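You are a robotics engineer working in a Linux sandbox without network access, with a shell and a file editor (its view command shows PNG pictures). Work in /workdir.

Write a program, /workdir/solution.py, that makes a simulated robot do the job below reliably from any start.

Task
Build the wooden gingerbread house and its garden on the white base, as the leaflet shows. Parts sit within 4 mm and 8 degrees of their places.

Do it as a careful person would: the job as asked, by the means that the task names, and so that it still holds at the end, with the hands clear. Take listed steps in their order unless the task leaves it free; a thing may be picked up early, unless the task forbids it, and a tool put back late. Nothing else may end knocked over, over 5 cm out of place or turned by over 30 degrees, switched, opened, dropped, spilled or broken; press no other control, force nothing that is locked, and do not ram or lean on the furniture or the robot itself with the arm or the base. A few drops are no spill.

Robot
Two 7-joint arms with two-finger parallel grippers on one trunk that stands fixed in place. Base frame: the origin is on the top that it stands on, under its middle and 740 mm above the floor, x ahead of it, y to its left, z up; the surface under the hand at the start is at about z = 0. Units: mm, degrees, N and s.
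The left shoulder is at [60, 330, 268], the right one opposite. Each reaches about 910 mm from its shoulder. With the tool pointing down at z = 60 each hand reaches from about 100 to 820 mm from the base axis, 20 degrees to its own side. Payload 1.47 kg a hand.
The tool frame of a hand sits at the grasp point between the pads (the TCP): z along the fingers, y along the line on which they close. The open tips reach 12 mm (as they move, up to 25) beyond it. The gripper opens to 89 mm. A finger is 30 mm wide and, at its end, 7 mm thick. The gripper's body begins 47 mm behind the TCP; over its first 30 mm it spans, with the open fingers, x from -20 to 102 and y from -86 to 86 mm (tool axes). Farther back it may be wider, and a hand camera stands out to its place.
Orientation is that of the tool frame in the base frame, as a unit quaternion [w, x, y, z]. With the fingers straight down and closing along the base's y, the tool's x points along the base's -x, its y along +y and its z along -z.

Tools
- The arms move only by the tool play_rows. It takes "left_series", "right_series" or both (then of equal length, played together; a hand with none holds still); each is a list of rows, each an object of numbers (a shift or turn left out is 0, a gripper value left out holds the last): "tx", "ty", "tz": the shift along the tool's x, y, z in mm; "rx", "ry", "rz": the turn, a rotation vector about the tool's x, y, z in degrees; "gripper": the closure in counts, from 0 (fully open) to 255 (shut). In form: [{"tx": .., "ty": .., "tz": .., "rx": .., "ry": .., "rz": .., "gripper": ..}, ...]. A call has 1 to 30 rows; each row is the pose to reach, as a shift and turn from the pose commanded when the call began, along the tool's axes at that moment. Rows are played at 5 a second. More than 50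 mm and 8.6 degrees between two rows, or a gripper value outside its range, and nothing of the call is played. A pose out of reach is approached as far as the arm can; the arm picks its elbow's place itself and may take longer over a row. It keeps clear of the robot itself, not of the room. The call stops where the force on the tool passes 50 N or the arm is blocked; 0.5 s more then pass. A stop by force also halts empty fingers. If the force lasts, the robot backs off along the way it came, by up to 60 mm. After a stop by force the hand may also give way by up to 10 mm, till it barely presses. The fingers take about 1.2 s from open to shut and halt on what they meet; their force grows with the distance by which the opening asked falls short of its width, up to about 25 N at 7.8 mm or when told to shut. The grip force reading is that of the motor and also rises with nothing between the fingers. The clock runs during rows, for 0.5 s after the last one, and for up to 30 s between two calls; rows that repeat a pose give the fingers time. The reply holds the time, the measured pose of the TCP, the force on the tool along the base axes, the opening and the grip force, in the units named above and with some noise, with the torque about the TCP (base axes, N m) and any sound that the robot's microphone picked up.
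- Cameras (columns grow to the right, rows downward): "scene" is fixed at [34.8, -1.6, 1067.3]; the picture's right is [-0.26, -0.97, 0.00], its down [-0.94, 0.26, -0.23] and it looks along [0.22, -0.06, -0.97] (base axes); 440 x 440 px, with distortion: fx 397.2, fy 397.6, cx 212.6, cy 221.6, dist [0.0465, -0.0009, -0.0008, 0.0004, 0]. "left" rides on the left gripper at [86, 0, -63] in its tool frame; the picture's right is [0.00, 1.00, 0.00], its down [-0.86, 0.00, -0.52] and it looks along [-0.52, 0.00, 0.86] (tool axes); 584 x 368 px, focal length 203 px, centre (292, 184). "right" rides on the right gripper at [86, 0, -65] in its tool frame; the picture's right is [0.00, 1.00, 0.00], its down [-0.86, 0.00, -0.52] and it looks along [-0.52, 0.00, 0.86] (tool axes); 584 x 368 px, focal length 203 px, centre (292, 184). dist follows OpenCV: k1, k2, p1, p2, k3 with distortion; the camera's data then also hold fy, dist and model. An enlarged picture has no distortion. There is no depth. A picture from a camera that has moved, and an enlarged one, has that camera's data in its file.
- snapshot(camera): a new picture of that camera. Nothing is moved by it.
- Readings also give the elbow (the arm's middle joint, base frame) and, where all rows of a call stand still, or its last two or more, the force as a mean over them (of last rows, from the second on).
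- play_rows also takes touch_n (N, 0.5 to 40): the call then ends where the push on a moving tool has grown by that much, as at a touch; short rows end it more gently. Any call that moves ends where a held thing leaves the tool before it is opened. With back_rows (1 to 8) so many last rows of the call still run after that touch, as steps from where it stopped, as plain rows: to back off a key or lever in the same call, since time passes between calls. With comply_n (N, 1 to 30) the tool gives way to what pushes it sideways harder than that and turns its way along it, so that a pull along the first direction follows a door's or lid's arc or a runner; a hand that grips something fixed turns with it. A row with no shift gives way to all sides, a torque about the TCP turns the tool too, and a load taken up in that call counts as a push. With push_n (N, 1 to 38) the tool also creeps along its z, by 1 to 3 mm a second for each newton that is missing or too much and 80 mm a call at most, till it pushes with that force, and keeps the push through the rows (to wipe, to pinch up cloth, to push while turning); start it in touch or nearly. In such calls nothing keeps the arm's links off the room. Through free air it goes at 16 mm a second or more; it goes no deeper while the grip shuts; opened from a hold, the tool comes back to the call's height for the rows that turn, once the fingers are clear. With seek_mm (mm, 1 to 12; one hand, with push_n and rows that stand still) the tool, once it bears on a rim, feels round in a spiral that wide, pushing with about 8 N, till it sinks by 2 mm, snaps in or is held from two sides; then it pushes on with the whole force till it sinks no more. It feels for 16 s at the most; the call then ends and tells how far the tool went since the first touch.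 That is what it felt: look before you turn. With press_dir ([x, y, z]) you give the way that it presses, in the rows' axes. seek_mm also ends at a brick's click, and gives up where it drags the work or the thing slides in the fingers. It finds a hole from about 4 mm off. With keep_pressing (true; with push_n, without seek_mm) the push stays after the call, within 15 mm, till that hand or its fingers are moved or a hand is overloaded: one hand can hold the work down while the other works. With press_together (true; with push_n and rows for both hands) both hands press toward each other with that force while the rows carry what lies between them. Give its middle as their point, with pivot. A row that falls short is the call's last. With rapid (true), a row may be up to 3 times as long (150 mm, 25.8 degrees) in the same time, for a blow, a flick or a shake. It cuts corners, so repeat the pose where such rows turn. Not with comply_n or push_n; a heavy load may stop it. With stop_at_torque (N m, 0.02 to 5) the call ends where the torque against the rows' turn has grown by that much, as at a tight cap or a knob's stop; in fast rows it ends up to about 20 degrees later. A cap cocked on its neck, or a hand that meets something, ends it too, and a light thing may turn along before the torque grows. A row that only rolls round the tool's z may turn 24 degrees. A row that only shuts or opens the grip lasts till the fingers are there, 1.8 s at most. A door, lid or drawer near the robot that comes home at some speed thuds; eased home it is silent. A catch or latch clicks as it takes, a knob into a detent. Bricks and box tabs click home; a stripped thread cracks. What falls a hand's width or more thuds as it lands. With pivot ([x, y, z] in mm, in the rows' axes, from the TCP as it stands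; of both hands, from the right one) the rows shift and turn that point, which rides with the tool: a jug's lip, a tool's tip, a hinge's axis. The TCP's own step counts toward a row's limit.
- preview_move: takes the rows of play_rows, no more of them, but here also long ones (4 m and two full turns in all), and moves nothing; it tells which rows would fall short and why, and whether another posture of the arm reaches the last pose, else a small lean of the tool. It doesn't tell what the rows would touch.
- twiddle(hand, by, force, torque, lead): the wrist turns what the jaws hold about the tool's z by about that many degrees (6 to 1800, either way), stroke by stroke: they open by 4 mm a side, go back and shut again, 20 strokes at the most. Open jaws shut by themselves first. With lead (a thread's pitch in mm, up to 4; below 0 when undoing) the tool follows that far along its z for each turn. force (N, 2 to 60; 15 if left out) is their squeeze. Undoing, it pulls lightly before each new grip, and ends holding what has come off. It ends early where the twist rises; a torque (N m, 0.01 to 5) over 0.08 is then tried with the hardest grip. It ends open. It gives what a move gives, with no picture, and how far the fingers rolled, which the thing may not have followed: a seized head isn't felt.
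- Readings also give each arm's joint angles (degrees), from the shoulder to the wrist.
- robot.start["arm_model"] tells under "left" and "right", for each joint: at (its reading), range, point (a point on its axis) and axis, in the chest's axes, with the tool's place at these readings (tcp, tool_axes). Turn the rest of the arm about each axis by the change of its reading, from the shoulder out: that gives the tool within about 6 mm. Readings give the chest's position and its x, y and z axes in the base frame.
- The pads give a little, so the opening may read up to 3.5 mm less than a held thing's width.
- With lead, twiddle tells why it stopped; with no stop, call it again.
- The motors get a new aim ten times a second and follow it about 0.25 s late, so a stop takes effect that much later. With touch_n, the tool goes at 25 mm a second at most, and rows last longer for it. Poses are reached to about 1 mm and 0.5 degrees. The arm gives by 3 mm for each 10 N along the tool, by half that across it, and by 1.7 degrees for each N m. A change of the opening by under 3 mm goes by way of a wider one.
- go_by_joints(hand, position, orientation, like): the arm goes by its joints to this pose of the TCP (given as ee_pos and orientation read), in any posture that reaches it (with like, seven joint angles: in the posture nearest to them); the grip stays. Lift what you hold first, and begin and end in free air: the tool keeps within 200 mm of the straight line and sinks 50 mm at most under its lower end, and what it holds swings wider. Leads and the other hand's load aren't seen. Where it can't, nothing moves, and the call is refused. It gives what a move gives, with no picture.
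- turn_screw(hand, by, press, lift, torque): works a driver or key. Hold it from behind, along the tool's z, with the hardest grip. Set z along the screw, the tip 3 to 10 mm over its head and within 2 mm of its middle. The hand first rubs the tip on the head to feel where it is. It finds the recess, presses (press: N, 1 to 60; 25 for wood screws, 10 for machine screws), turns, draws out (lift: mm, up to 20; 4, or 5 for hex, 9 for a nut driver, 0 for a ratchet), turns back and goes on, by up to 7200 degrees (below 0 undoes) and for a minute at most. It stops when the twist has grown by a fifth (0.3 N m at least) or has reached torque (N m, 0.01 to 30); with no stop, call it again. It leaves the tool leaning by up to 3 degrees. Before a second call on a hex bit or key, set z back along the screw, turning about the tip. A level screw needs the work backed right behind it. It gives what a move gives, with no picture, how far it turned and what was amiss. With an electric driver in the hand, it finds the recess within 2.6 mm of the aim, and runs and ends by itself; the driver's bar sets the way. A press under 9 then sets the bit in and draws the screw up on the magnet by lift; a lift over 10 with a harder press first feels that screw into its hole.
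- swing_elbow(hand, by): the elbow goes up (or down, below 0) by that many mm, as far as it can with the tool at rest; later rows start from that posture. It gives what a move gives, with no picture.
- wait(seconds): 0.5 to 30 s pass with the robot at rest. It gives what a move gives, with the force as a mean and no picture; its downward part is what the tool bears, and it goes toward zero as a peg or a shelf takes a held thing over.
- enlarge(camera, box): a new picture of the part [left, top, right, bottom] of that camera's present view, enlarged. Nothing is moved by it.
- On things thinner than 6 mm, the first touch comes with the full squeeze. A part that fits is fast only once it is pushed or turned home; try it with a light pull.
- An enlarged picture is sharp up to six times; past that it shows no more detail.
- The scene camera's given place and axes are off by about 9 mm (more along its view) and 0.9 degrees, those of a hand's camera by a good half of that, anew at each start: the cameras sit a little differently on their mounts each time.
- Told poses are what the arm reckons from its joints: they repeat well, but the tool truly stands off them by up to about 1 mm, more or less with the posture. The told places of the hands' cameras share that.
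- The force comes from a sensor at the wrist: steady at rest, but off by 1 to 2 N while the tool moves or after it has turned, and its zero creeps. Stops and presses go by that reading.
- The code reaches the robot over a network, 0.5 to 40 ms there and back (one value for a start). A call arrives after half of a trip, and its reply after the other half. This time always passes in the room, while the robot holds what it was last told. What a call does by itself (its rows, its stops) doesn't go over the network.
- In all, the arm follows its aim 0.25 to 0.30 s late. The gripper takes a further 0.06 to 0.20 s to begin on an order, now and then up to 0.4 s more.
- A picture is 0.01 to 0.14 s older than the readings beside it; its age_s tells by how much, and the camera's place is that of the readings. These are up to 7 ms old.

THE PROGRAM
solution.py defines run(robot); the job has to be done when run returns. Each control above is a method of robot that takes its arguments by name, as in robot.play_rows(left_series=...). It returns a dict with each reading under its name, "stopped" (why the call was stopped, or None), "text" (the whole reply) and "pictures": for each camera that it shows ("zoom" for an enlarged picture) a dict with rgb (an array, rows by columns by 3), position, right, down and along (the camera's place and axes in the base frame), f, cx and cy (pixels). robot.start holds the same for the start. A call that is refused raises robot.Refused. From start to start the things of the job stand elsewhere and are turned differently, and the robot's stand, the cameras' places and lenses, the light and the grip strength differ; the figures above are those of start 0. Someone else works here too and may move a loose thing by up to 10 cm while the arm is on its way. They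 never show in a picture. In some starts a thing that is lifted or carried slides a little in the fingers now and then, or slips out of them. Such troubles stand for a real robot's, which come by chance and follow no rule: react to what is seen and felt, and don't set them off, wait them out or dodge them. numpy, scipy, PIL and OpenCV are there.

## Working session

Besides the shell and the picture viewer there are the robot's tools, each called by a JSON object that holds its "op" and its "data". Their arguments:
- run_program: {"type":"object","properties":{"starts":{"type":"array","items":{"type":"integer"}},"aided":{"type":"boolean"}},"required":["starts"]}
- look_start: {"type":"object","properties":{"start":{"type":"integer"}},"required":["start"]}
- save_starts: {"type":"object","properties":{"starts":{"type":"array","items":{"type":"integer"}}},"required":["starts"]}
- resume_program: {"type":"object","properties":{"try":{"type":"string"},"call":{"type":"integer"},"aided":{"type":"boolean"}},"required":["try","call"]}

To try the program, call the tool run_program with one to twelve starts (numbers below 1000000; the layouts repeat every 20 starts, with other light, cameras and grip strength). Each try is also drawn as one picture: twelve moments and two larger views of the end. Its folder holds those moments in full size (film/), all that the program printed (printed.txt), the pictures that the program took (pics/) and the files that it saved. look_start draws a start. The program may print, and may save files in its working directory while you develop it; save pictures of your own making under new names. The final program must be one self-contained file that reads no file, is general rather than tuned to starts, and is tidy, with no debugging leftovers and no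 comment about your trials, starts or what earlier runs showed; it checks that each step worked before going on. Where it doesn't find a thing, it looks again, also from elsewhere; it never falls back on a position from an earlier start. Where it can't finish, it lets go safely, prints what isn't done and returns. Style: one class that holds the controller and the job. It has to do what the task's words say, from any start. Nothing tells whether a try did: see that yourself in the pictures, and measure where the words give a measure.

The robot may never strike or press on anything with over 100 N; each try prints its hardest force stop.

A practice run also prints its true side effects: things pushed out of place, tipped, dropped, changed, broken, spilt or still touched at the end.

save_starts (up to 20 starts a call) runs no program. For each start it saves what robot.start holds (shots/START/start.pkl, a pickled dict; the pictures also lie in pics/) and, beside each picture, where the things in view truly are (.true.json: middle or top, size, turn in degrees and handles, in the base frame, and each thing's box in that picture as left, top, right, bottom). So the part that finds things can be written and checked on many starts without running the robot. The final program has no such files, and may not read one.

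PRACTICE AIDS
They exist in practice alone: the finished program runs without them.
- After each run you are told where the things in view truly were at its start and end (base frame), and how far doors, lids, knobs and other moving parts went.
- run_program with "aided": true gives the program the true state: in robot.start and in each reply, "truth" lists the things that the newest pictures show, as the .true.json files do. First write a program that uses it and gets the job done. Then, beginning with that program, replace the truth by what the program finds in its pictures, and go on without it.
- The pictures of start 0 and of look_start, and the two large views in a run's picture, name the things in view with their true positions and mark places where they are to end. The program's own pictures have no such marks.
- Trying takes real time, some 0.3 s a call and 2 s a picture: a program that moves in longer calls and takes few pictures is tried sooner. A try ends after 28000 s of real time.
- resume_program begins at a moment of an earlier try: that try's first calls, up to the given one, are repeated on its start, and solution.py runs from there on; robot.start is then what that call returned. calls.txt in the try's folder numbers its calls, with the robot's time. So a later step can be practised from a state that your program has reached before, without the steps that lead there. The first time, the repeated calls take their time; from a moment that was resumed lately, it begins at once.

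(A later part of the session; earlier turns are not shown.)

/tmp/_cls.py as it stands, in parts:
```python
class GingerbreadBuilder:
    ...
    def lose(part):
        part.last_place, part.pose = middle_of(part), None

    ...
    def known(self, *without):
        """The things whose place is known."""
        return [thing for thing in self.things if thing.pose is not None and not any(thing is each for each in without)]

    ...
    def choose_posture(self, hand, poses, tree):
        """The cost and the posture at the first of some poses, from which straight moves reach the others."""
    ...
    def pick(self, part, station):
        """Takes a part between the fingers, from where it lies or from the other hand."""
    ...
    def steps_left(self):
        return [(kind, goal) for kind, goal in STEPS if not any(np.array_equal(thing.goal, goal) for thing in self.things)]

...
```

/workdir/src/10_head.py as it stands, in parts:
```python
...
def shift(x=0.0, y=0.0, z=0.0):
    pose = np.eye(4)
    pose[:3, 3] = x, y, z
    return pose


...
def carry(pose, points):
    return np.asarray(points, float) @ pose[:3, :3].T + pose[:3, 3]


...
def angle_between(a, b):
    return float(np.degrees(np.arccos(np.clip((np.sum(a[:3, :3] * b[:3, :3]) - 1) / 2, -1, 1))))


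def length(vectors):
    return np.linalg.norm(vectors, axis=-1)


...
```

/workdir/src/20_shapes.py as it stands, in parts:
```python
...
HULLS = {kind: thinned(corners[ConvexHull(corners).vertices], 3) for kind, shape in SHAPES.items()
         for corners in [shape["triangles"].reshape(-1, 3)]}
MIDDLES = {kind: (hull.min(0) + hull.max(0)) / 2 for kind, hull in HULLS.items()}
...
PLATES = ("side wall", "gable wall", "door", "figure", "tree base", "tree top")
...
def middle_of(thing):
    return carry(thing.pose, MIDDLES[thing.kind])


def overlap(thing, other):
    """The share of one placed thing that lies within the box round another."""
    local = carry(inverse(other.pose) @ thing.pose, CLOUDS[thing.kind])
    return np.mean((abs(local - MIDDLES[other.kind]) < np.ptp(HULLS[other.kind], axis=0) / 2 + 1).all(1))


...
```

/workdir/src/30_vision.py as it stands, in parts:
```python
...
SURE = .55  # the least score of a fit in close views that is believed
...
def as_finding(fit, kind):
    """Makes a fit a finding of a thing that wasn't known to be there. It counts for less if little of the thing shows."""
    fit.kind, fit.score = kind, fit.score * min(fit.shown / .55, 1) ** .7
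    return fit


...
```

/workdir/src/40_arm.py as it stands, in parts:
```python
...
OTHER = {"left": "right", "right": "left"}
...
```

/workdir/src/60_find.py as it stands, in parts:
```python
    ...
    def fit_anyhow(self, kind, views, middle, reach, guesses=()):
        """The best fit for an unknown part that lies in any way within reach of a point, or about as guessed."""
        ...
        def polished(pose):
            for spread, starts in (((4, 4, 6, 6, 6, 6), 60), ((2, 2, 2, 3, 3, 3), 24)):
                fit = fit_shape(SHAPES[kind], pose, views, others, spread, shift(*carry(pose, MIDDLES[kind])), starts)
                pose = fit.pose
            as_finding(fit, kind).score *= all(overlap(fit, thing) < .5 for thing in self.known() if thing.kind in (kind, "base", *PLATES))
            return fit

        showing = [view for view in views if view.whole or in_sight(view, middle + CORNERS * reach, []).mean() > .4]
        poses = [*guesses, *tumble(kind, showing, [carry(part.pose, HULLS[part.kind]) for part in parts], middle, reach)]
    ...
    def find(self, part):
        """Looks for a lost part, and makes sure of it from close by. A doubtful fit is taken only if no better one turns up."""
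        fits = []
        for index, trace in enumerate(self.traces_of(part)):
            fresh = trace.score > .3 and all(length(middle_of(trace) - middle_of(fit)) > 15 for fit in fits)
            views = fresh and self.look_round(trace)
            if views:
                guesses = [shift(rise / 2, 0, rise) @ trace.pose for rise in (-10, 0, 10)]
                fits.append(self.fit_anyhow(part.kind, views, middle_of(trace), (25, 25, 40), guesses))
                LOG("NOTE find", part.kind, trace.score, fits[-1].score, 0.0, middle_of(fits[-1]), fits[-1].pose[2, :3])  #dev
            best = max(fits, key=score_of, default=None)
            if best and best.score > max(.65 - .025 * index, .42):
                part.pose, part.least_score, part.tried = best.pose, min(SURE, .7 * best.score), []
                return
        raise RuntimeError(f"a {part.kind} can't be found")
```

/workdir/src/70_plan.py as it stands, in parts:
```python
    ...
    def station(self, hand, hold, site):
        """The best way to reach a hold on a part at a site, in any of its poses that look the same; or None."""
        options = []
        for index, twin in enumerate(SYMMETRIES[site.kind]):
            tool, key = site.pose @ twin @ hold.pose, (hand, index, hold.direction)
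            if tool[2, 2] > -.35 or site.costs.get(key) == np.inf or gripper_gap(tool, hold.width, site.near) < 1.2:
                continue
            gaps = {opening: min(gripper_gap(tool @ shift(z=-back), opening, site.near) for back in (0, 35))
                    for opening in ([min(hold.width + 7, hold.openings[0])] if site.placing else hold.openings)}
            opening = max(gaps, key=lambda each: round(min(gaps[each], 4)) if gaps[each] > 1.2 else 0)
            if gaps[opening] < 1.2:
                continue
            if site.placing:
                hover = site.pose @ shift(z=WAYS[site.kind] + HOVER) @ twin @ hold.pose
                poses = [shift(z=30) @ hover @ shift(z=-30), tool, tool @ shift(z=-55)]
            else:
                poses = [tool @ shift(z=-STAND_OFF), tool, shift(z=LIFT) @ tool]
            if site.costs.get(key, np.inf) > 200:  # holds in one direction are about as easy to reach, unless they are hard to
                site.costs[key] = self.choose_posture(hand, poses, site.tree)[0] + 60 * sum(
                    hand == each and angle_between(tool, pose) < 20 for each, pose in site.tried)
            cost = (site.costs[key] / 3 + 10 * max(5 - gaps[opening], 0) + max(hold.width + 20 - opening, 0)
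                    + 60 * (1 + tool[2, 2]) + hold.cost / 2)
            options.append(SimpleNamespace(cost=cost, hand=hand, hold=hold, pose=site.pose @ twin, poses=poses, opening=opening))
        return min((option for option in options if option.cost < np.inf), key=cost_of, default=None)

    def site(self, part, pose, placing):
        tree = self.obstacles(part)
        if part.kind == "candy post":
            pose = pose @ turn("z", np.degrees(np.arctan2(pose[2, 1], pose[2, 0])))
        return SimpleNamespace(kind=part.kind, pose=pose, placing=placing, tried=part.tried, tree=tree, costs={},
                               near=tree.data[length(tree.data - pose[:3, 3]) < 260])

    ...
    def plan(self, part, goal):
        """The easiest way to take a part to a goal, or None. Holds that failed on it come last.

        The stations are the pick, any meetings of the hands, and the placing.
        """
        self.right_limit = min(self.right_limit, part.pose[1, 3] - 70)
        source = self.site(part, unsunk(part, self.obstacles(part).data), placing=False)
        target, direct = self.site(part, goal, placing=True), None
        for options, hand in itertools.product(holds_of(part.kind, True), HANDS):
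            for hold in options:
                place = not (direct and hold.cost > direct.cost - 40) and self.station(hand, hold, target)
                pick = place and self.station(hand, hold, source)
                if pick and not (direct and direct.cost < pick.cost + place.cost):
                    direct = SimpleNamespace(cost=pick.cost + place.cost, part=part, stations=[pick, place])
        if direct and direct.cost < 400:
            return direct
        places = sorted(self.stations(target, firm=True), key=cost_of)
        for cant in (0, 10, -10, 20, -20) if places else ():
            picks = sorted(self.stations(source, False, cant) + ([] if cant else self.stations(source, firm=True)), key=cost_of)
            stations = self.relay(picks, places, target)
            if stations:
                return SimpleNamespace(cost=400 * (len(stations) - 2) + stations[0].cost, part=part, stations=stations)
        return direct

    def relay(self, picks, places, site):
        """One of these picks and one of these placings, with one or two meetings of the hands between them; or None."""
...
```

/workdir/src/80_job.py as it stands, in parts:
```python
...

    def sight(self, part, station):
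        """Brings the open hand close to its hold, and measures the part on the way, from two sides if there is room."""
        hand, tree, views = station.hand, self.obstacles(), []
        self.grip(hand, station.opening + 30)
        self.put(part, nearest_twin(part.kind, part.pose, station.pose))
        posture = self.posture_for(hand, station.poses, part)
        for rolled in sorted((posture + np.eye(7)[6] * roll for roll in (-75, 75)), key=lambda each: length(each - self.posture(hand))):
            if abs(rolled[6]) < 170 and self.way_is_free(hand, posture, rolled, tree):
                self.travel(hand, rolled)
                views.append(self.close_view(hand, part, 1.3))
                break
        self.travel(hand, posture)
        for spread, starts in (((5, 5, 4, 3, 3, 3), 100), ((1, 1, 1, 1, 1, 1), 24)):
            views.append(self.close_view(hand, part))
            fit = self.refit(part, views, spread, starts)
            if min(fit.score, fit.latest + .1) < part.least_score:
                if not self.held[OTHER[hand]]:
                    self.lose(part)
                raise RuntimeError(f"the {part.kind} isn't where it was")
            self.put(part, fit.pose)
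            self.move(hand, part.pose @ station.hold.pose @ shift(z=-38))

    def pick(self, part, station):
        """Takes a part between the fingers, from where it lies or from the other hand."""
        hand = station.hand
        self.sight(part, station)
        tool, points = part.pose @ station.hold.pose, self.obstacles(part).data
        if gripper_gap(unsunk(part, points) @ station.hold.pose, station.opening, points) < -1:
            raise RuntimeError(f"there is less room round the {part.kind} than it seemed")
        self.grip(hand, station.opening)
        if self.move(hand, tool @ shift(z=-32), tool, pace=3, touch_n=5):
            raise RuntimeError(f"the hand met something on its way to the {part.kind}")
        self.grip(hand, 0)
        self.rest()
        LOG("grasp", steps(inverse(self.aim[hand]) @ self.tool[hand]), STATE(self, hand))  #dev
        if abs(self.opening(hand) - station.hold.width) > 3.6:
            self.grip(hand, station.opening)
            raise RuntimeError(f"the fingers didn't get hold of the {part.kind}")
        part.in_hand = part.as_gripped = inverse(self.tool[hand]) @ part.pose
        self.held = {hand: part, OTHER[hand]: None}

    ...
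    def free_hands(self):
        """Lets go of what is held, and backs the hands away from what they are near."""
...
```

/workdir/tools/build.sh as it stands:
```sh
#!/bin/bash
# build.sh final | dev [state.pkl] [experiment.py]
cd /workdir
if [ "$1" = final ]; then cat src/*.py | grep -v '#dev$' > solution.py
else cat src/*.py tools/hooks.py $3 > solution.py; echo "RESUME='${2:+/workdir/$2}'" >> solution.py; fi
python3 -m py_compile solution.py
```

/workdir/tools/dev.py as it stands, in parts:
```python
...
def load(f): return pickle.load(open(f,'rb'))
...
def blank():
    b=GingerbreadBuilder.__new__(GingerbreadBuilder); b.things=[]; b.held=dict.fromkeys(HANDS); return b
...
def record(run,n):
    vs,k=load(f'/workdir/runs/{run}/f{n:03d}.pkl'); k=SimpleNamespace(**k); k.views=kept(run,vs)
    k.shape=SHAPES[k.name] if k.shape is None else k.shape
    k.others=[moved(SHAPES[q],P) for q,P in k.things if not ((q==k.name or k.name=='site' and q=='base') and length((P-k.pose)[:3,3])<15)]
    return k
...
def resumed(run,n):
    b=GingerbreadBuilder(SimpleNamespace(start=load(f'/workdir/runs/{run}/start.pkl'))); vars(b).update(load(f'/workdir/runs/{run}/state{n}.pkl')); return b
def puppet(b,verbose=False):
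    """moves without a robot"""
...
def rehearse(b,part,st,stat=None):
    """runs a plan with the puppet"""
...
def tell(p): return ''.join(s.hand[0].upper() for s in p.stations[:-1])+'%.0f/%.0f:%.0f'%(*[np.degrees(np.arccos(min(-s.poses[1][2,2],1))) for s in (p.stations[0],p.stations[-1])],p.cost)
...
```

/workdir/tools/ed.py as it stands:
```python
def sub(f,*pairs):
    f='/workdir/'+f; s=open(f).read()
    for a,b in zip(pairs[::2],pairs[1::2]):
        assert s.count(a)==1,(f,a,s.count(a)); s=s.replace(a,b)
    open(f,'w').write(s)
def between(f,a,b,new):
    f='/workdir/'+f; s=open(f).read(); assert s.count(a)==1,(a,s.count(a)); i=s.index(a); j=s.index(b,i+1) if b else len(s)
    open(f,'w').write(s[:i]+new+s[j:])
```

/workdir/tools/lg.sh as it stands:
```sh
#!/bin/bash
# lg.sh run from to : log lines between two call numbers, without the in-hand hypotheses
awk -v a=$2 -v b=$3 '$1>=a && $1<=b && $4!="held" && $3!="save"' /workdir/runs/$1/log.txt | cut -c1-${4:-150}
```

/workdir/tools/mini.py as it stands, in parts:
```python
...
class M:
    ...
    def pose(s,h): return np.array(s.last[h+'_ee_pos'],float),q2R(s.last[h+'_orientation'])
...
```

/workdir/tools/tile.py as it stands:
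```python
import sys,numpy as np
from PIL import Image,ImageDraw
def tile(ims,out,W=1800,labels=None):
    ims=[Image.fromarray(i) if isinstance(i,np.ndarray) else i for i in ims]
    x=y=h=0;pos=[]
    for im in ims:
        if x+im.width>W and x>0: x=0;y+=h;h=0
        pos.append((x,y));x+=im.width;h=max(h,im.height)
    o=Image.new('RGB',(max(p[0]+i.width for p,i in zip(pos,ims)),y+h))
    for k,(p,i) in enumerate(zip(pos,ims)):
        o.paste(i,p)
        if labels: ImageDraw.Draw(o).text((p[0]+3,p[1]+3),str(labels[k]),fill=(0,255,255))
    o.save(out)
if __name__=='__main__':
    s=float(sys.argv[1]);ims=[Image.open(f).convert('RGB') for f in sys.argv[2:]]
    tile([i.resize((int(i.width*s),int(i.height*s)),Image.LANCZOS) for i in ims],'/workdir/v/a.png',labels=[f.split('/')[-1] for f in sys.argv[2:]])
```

```bash
cd /workdir && cat > /tmp/e.py <<'E'
exec(open('/workdir/tools/ed.py').read())
sub('src/70_plan.py','''                site.costs[key] = self.choose_posture(hand, poses, site.tree)[0] + 60 * sum(
                    hand == each and angle_between(tool, pose) < 20 for each, pose in site.tried)
''','''                failures = sum(hand == each and angle_between(tool, pose) < 20 for each, pose in site.tried)
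                site.costs[key] = self.choose_posture(hand, poses, site.tree)[0] + 60 * failures ** 2
''','''        for cant in (0, 10, -10, 20, -20) if places else ():
            picks = sorted(self.stations(source, False, cant) + ([] if cant else self.stations(source, firm=True)), key=cost_of)
            stations = self.relay(picks, places, target)
''','''        for (cheapest, dearest), cant in itertools.product(((0, 190), (190, np.inf)), (0, 10, -10, 20, -20)) if places else ():
            picks = sorted(self.stations(source, False, cant) + ([] if cant else self.stations(source, firm=True)), key=cost_of)
            stations = self.relay([pick for pick in picks if cheapest <= pick.cost < dearest], places, target)
''')
E
python3 /tmp/e.py; cat > /tmp/r2.py <<'E'
exec(open('/workdir/tools/dev.py').read())
for run,n in (('033_start109',336),):
  b=puppet(resumed(run,n),True); part=[t for t in b.things if t.kind=='chimney'][0]; goal=b.base.pose@b.steps_left()[0][1]
  for i in range(5):
    t=time.time(); p=b.plan(part,goal); print(tell(p),p.stations[0].poses[1][:3,2],time.time()-t)
    part.tried += [(each.hand, each.poses[1]) for each in (p.stations[0], p.stations[-1])]
  part.tried=[]; rehearse(b,part,b.plan(part,goal).stations)
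E
python3 /tmp/r2.py; sed -n 140,240p src/20_shapes.py; tools/lg.sh 033_start104 280 400 170 | grep -v " site " | head -50
```

```text
RLR31/0:908 [-0.45  0.25 -0.86] 6.71233057975769
RLR31/0:928 [-0.45  0.25 -0.86] 5.265261888504028
RLR31/0:928 [-0.45  0.25 -0.86] 4.978938817977905
RLR31/0:948 [-0.45  0.25 -0.86] 4.905062437057495
RLR31/0:988 [-0.45  0.25 -0.86] 4.308176279067993
   right [  -1.  -26.   -3.  165.   12.   70. -158.] [ 217. -294.   99.] arm gap 273 room 62 zmin 99 zmax 653
   right [ 21.  -7.  11. 146.  74.  40.  62.] [380. -22. 158.] arm gap 119 room 39 zmin 79 zmax 158
   left [  15.  -27.   -1.  145.   51.   61. -102.] [380. 109. 275.] arm gap 116 room 152 zmin 240 zmax 275
   right [ 10. -15.   0. 118.   0.  77.  72.] [ 456. -260.  316.] arm gap 75 room 141 zmin 235 zmax 316
   left [ 73.   1. -39. 140. 109.  58.  38.] [380. -83. 219.] arm gap 149 room 146 zmin 183 zmax 219
   right [ -43.   -7.   12.  141.   58.  101. -142.] [ 380. -271.  260.] arm gap 116 room 143 zmin 238 zmax 316
   left [ 42. -20. -29. 139.  62.  64.  52.] [409.  75. 314.] arm gap 121 room 140 zmin 247 zmax 314
   left [-10. -15.   0. 118.   0.  77.  44.] [456. 400. 316.] arm gap 186 room 143 zmin 297 zmax 316
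   right [ 55.  24.   2.  75.  -1.  81. -32.] [381. 170. 287.] arm gap 84 room 120 zmin 227 zmax 287
        "tree base": cookie([(20, 0), (20, 12.2), (32, 12.2), (12.4, 66), (6.6, 66), (4.6, 62), (4.6, 37.8)], GREEN),
        "tree top": cookie([(4.6, 26.7), (4.6, 4), (6.6, 0), (31.9, 0), (2, 82)], GREEN),
        "roof panel": joined(prism(rectangle(0, 0, 98, 128), 0, 6, CHOCOLATE,
                                   [rectangle(0, y, 13.4, 10.3) for y in (-44, 44)]),
                             lathe([(9.8, 6), (9.1, 19.5), (5.3, 25)], [RED, RED]),
                             *[icing(scallops(58, 7, x * way, 6 * way)[:, ::-1], 6.3) for x in (12, 34.3) for way in (1, -1)]),
        "ridge": joined(moved(prism(outline_of([(0, 15.1), (18, 0), (18, 10.9), (11, 21.6)]), -62, 62, WHITE),
                              turn("x", 90)), prism(rectangle(0, 0, 8.1, 8.1), 21.6, 36, WHITE)),
        "chimney": joined(prism(rectangle(0, 0, 22, 22), 0, 32, RED, [rectangle(0, 0, 9.3, 9.3)], 2),
                          *[moved(icing([(-10, z), (10, z)], 11.1, .7), turn("z", angle) @ turn("x", 90))
                            for z in (8, 16, 24) for angle in range(0, 360, 90)]),
        "candy post": lathe([(2.9, 0), (4, 1.3), (4, 15), (4, 19), (4, 23), (4, 27), (4, 31), (4, 35), (4, 39.6),
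                             (7.1, 39.6), (10.9, 44.5), (10.9, 52.5), (8.2, 57.6), (5.5, 60)],
                            [SHADED_WHITE] * 2 + [RED, SHADED_WHITE] * 3 + [YELLOW] * 5),
    }


def thinned(points, cell):
    return points[np.unique(np.round(points / cell), axis=0, return_index=True)[1]]


SHAPES = make_shapes()
CLOUDS = {kind: thinned(np.vstack([shape["edge"], shape["skin"]]), 4) for kind, shape in SHAPES.items()}
HULLS = {kind: thinned(corners[ConvexHull(corners).vertices], 3) for kind, shape in SHAPES.items()
         for corners in [shape["triangles"].reshape(-1, 3)]}
MIDDLES = {kind: (hull.min(0) + hull.max(0)) / 2 for kind, hull in HULLS.items()}
FURNITURE = ("base", "rack", "tray", "leaflet")
PLATES = ("side wall", "gable wall", "door", "figure", "tree base", "tree top")

# The leaflet's steps in order: each part and its pose on the base.
HOUSE = shift(-40, 25, 0)
STEPS = ([("side wall", HOUSE @ shift(x, 0, 10) @ turn("z", 90)) for x in (46, -46)]
         + [("gable wall", HOUSE @ shift(0, y, 22)) for y in (44, -44)]
         + [("door", shift(-40, -31.5, 10))]
         + [("roof panel", HOUSE @ turn("z", angle) @ shift(z=146.54) @ turn("y", 40) @ shift(50)) for angle in (180, 0)]
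         + [("ridge", HOUSE @ shift(z=139.3)), ("chimney", HOUSE @ shift(z=160.9)), ("tree base", shift(86, 50, 10)),
            ("tree top", shift(86, 50, 22) @ turn("z", 90))]
         + [("candy post", shift(x, -74, 10)) for x in (-88, 8)] + [("figure", shift(78, -58, 10))])
RACK = ([(kind, shift(-52, 68 * row - 102, 10)) for row, kind in enumerate(["side wall"] * 2 + ["gable wall"] * 2)]
        + [(kind, shift(85, 68 * row - 102, 10)) for row, kind in enumerate(PLATES[2:])])


def below(shape, height):
    """A shape without its edge and skin points above this height."""
    low = {"edge": ("edge", "along", "sides", "side_paints", "sort"), "skin": ("skin", "outward", "paint")}
    return dict(shape, **{key: shape[key][shape[points][:, 2] < height] for points, keys in low.items() for key in keys})


# What a thing is first recognised by.
LOOKS = dict(SHAPES, base=snow(), leaflet=below(SHAPES["leaflet"], 30),
             rack=joined(SHAPES["rack"], *[moved(SHAPES[kind], pose) for kind, pose in RACK]))


def middle_of(thing):
    return carry(thing.pose, MIDDLES[thing.kind])


def overlap(thing, other):
    """The share of one placed thing that lies within the box round another."""
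    local = carry(inverse(other.pose) @ thing.pose, CLOUDS[thing.kind])
    return np.mean((abs(local - MIDDLES[other.kind]) < np.ptp(HULLS[other.kind], axis=0) / 2 + 1).all(1))


def unsunk(thing, points):
    """A thing's pose, raised by the few mm by which it seems to lie within the table or these points."""
    planes = ConvexHull(HULLS[thing.kind]).equations

    def sunk(pose):
        inside = (carry(inverse(pose), points) @ planes[:, :3].T + planes[:, 3] < 0).all(1)
        return inside.sum() // 3 + (carry(pose, HULLS[thing.kind])[:, 2] < -.5).any()

    return min((shift(z=rise) @ thing.pose for rise in np.arange(0, 3.6, .5)), key=sunk)


def resting(kind, tilt):
    """The pose of a thing that rests on the table at the origin, tipped over by this angle."""
    pose = turn("x", tilt) @ shift(z=-MIDDLES[kind][2])
    return shift(z=-carry(pose, HULLS[kind])[:, 2].min()) @ pose


RESTS = {kind: [resting(kind, tilt) for tilt in {"chimney": (0, 90), "candy post": (0, 81)}.get(kind, [90 * (kind in PLATES)])]
         for kind in SHAPES}
SYMMETRIES = {kind: [turn("z", angle) for angle in range(0, 360, 360 if kind in FURNITURE else 180)] for kind in SHAPES}
SYMMETRIES["candy post"] = [turn("z", angle) for angle in range(0, 360, 30)]
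SYMMETRIES["chimney"] = [turn("z", angle) @ flip for flip in (np.eye(4), shift(z=32) @ turn("x", 180)) for angle in range(0, 360, 90)]


def nearest_twin(kind, pose, like):
    """Of the poses in which a thing looks the same, the one that is turned most like another."""
    if kind == "candy post":
        relative = inverse(pose) @ like
        return pose @ turn("z", np.degrees(np.arctan2(relative[1, 0] - relative[0, 1], relative[0, 0] + relative[1, 1])))
    return min((pose @ twin for twin in SYMMETRIES[kind]), key=lambda each: angle_between(each, like))


def misfit(kind, pose, goal):
    """How far a thing is from a goal, in mm and in degrees."""
    pose = nearest_twin(kind, pose, goal)
    return np.array([length(carry(pose, MIDDLES[kind]) - carry(goal, MIDDLES[kind])), angle_between(pose, goal)])


281 420s #84 look roof panel 0.94(0.94 0.87) n1446 [0.07 0.06 0.04 0.01 -0.01 -0.01]
286 429s grasp [-0.01 0.19 0.29 -0.16 0.13 -0.13] F[-0.1, -0.1, 0.0] M[-0.02, 0.0, -0.01] w18.8
290 432s hold [-0.10 0.02 0.06 -0.16 0.02 0.01]
298 448s hold [-0.06 -0.10 -0.00 -0.26 0.08 -0.03]
301 455s lower [-0.55 0.42 -1.30 -0.00 0.01 0.04] F[-0.2, 0.1, 0.0] M[0.03, 0.02, 0.0] w18.8
307 460s #95 look roof panel 0.96(0.96 0.88) n756 [0.27 0.28 -0.55 -0.42 0.63 -0.03]
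307 460s placed roof panel [0.13 0.19 -0.55 -0.42 0.63 -0.03]
307 460s ===== roof panel left 87.10 [5.17 2.98 35.28 168.77 45.22 -22.22]
315 480s #96 look roof panel 0.94(0.94 0.83) n1090 [2.12 -1.16 1.96 -0.15 -0.20 -0.32]
318 482s #97 look roof panel 0.95(0.95 0.84) n1602 [0.01 -0.01 -0.00 0.05 0.07 -0.01]
323 490s grasp [0.19 -0.46 0.44 0.09 0.04 0.06] F[-0.1, 0.0, 0.0] M[0.01, 0.01, 0.0] w18.8
327 494s hold [-0.05 -0.60 -0.00 0.14 0.04 -0.07]
333 508s hold [-0.00 -0.64 0.32 0.03 -0.02 -0.05]
336 515s lower [0.50 0.35 -0.19 0.07 -0.03 0.04] F[0.8, 0.0, 0.5] M[0.03, -0.04, -0.04] w18.8
342 520s #108 look roof panel 0.97(0.97 0.84) n970 [-1.05 0.32 0.06 -0.10 -0.35 0.21]
342 520s placed roof panel [-0.98 0.30 0.06 -0.10 -0.35 0.21]
342 520s ===== ridge right 29.65 [0.00 0.00 48.89 180.00 0.00 0.00]
349 531s #109 look ridge 0.81(0.81 0.90) n480 [-0.58 -0.60 -1.63 0.40 -0.46 0.19]
352 533s #110 look ridge 0.48(0.54 0.64) n658 [-0.01 0.00 -0.03 -0.01 -0.01 0.00]
352 533s FAIL the ridge isn't where it was 
360 538s #111 anyhow ridge 0.88(0.88 0.99) n476 
366 548s #112 anyhow ridge 0.82(0.82 0.97) n362 
366 548s NOTE find ridge 0.88 0.82 0.00 [600.17 -273.77 7.17] [-0.98 0.00 0.21]
366 548s ===== ridge right-left 460.01 [28.97 42.00 10.80 69.28 -69.28 -69.28]
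374 567s #113 look ridge 0.69(0.69 0.97) n283 [1.41 -0.06 -0.16 0.07 1.27 0.24]
377 569s #114 look ridge 0.72(0.72 0.96) n401 [0.04 0.03 -0.00 -0.02 0.04 -0.03]
382 578s grasp [0.37 -0.06 -0.23 -0.02 -0.14 0.02] F[0.0, 0.2, 0.4] M[0.01, -0.04, -0.01] w32.8
383 579s FAIL the fingers didn't get hold of the ridge 
384 581s ===== ridge right-left 465.61 [28.97 42.00 10.80 69.28 -69.28 -69.28]
391 592s #115 look ridge 0.75(0.75 0.96) n283 [0.41 -0.71 4.25 0.09 2.22 -0.39]
394 594s #116 look ridge 0.76(0.76 0.95) n396 [-0.26 -0.13 0.10 0.04 -0.03 0.08]
399 602s grasp [0.38 -0.08 0.14 -0.15 -0.06 0.01] F[-0.1, -0.1, 0.2] M[0.01, 0.02, -0.02] w32.4
400 603s FAIL the fingers didn't get hold of the ridge 
```

```bash
cd /workdir && cat > /tmp/e.py <<'E'
exec(open('/workdir/tools/ed.py').read())
sub('src/60_find.py','''            as_finding(fit, kind).score *= all(overlap(fit, thing) < .5 for thing in self.known() if thing.kind in (kind, "base", *PLATES))
            return fit
''','''            as_finding(fit, kind).score *= all(overlap(fit, thing) < .5 for thing in self.known() if thing.kind in (kind, "base", *PLATES))
            fit.score *= np.interp(carry(pose, HULLS[kind])[:, 2].min(), (-34, -4), (0, 1))  # nothing lies within the table
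            return fit
''')
E
python3 /tmp/e.py; cat > /tmp/r3.py <<'E'
exec(open('/workdir/tools/dev.py').read())
run='033_start104'
for n in (111,112,124):
    k=record(run,n); print(n,carry(k.pose,MIDDLES[k.name]),k.pose[2,:3],carry(k.pose,HULLS[k.name])[:,2].min())
t=record(run,111); k=record(run,112); b=blank(); b.things=[SimpleNamespace(kind=q,pose=P) for q,P in k.things]
f=b.fit_anyhow(k.name,k.views,carry(t.pose,MIDDLES['ridge']),(25,25,40),[shift(r/2,0,r)@t.pose for r in(-10,0,10)]); print(f.score,middle_of(f),f.pose[2,:3])
import glob
lows=[]
for d in sorted(glob.glob('runs/03[0-3]*')):
    L=open(d+'/log.txt').read().split('\n')
    for i,l in enumerate(L):
        if 'NOTE find' in l and float(l.split('[')[0].split()[-2])>.6:
            try: k=load(d+'/f%03d.pkl'%int(L[i-1].split()[2][1:]))[1]
            except Exception: continue
            lows.append(round(carry(k['pose'],HULLS[k['name']])[:,2].min()))
print(sorted(lows))
E
python3 /tmp/r3.py
```

```text
111 [ 600.06 -284.06   18.41] [-0.01  0.01  1.  ] -0.25258617225796187
112 [ 600.17 -273.77    7.17] [-0.98  0.    0.21] -14.373893409694794
124 [ 598.27 -266.2    17.59] [-0.  0.  1.] -0.7238114796572606
0.7826082400807767 [ 600.25 -284.19   18.26] [-0.   -0.01  1.  ]
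[-34, -22, -14, -12, -12, -11, -8, -4, -2, -2, -2, -2, -2, -1, -1, -1, -1, -1, -1, -1, -1, -1, -1, -1, -1, -1, -1, -1, -1, -1, -1, -1, -1, -1, -1, -1, -1, -1, -1, -1, -1, -1, -1, -1, 0, 0, 0, 0, 0, 0, 0, 0, 0, 0, 0, 0, 0, 0, 0, 0, 0, 0, 0, 0, 0, 0, 0, 0, 0, 0, 0, 0, 0, 0, 0, 0, 0, 0, 0, 0, 0, 0, 0, 0, 0, 0, 0, 1, 1, 1, 2, 2, 5, 8, 8, 9, 9, 9, 9, 9, 9, 9, 9, 9, 9, 9, 9, 9, 9, 9, 9, 9, 10, 10, 10, 10, 10, 10, 10, 10, 10, 10, 10, 10, 10, 10, 10, 10, 10, 10, 10, 10, 10, 10, 10, 10, 10, 10, 10, 10, 10, 10, 11, 11, 15, 16, 16, 16, 16, 16, 18, 19, 19, 20, 20, 21, 21, 21, 21, 21, 21, 21, 21, 21, 21, 21, 22, 22]
```

```bash
cd /workdir && cat > /tmp/e.py <<'E'
exec(open('/workdir/tools/ed.py').read())
sub('src/60_find.py','(-34, -4), (0, 1))','(-28, -3), (0, 1))',
'''                part.pose, part.least_score, part.tried = best.pose, min(SURE, .7 * best.score), []
''','''                part.pose, part.least_score = best.pose, min(SURE, .7 * best.score)
                if part.tried and length(middle_of(part) - part.last_place) > 8:
                    part.tried = []
''')
sub('src/80_job.py','''                if not self.held[OTHER[hand]]:
                    self.lose(part)
                raise RuntimeError(f"the {part.kind} isn't where it was")
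''','''                self.miss(part, f"the {part.kind} isn't where it was")
''','''            raise RuntimeError(f"the hand met something on its way to the {part.kind}")
''','''            self.miss(part, f"the hand met something on its way to the {part.kind}")
''','''            raise RuntimeError(f"the fingers didn't get hold of the {part.kind}")
''','''            self.miss(part, f"the fingers didn't get hold of the {part.kind}")
''','''    def sight(self, part, station):
''','''    def miss(self, part, trouble):
        """Ends an attempt to take a part, which has to be looked for again unless the other hand holds it."""
        if not any(self.held.values()):
            self.lose(part)
        raise RuntimeError(trouble)

    def sight(self, part, station):
''')
E
python3 /tmp/e.py
tools/build.sh dev
```

```text
(no output)
```

```bash
cd /workdir && cat > /tmp/e.py <<'E'
exec(open('/workdir/tools/ed.py').read())
sub('src/80_job.py','''        """Ends an attempt to take a part, which has to be looked for again unless the other hand holds it."""
        if not any(self.held.values()):
            self.lose(part)
''','''        """Ends an attempt to take a part, which then has to be looked for again."""
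        self.free_hands()
        if part.pose is not None:
            self.lose(part)
''')
E
python3 /tmp/e.py; tools/build.sh dev
```

```text
(no output)
```

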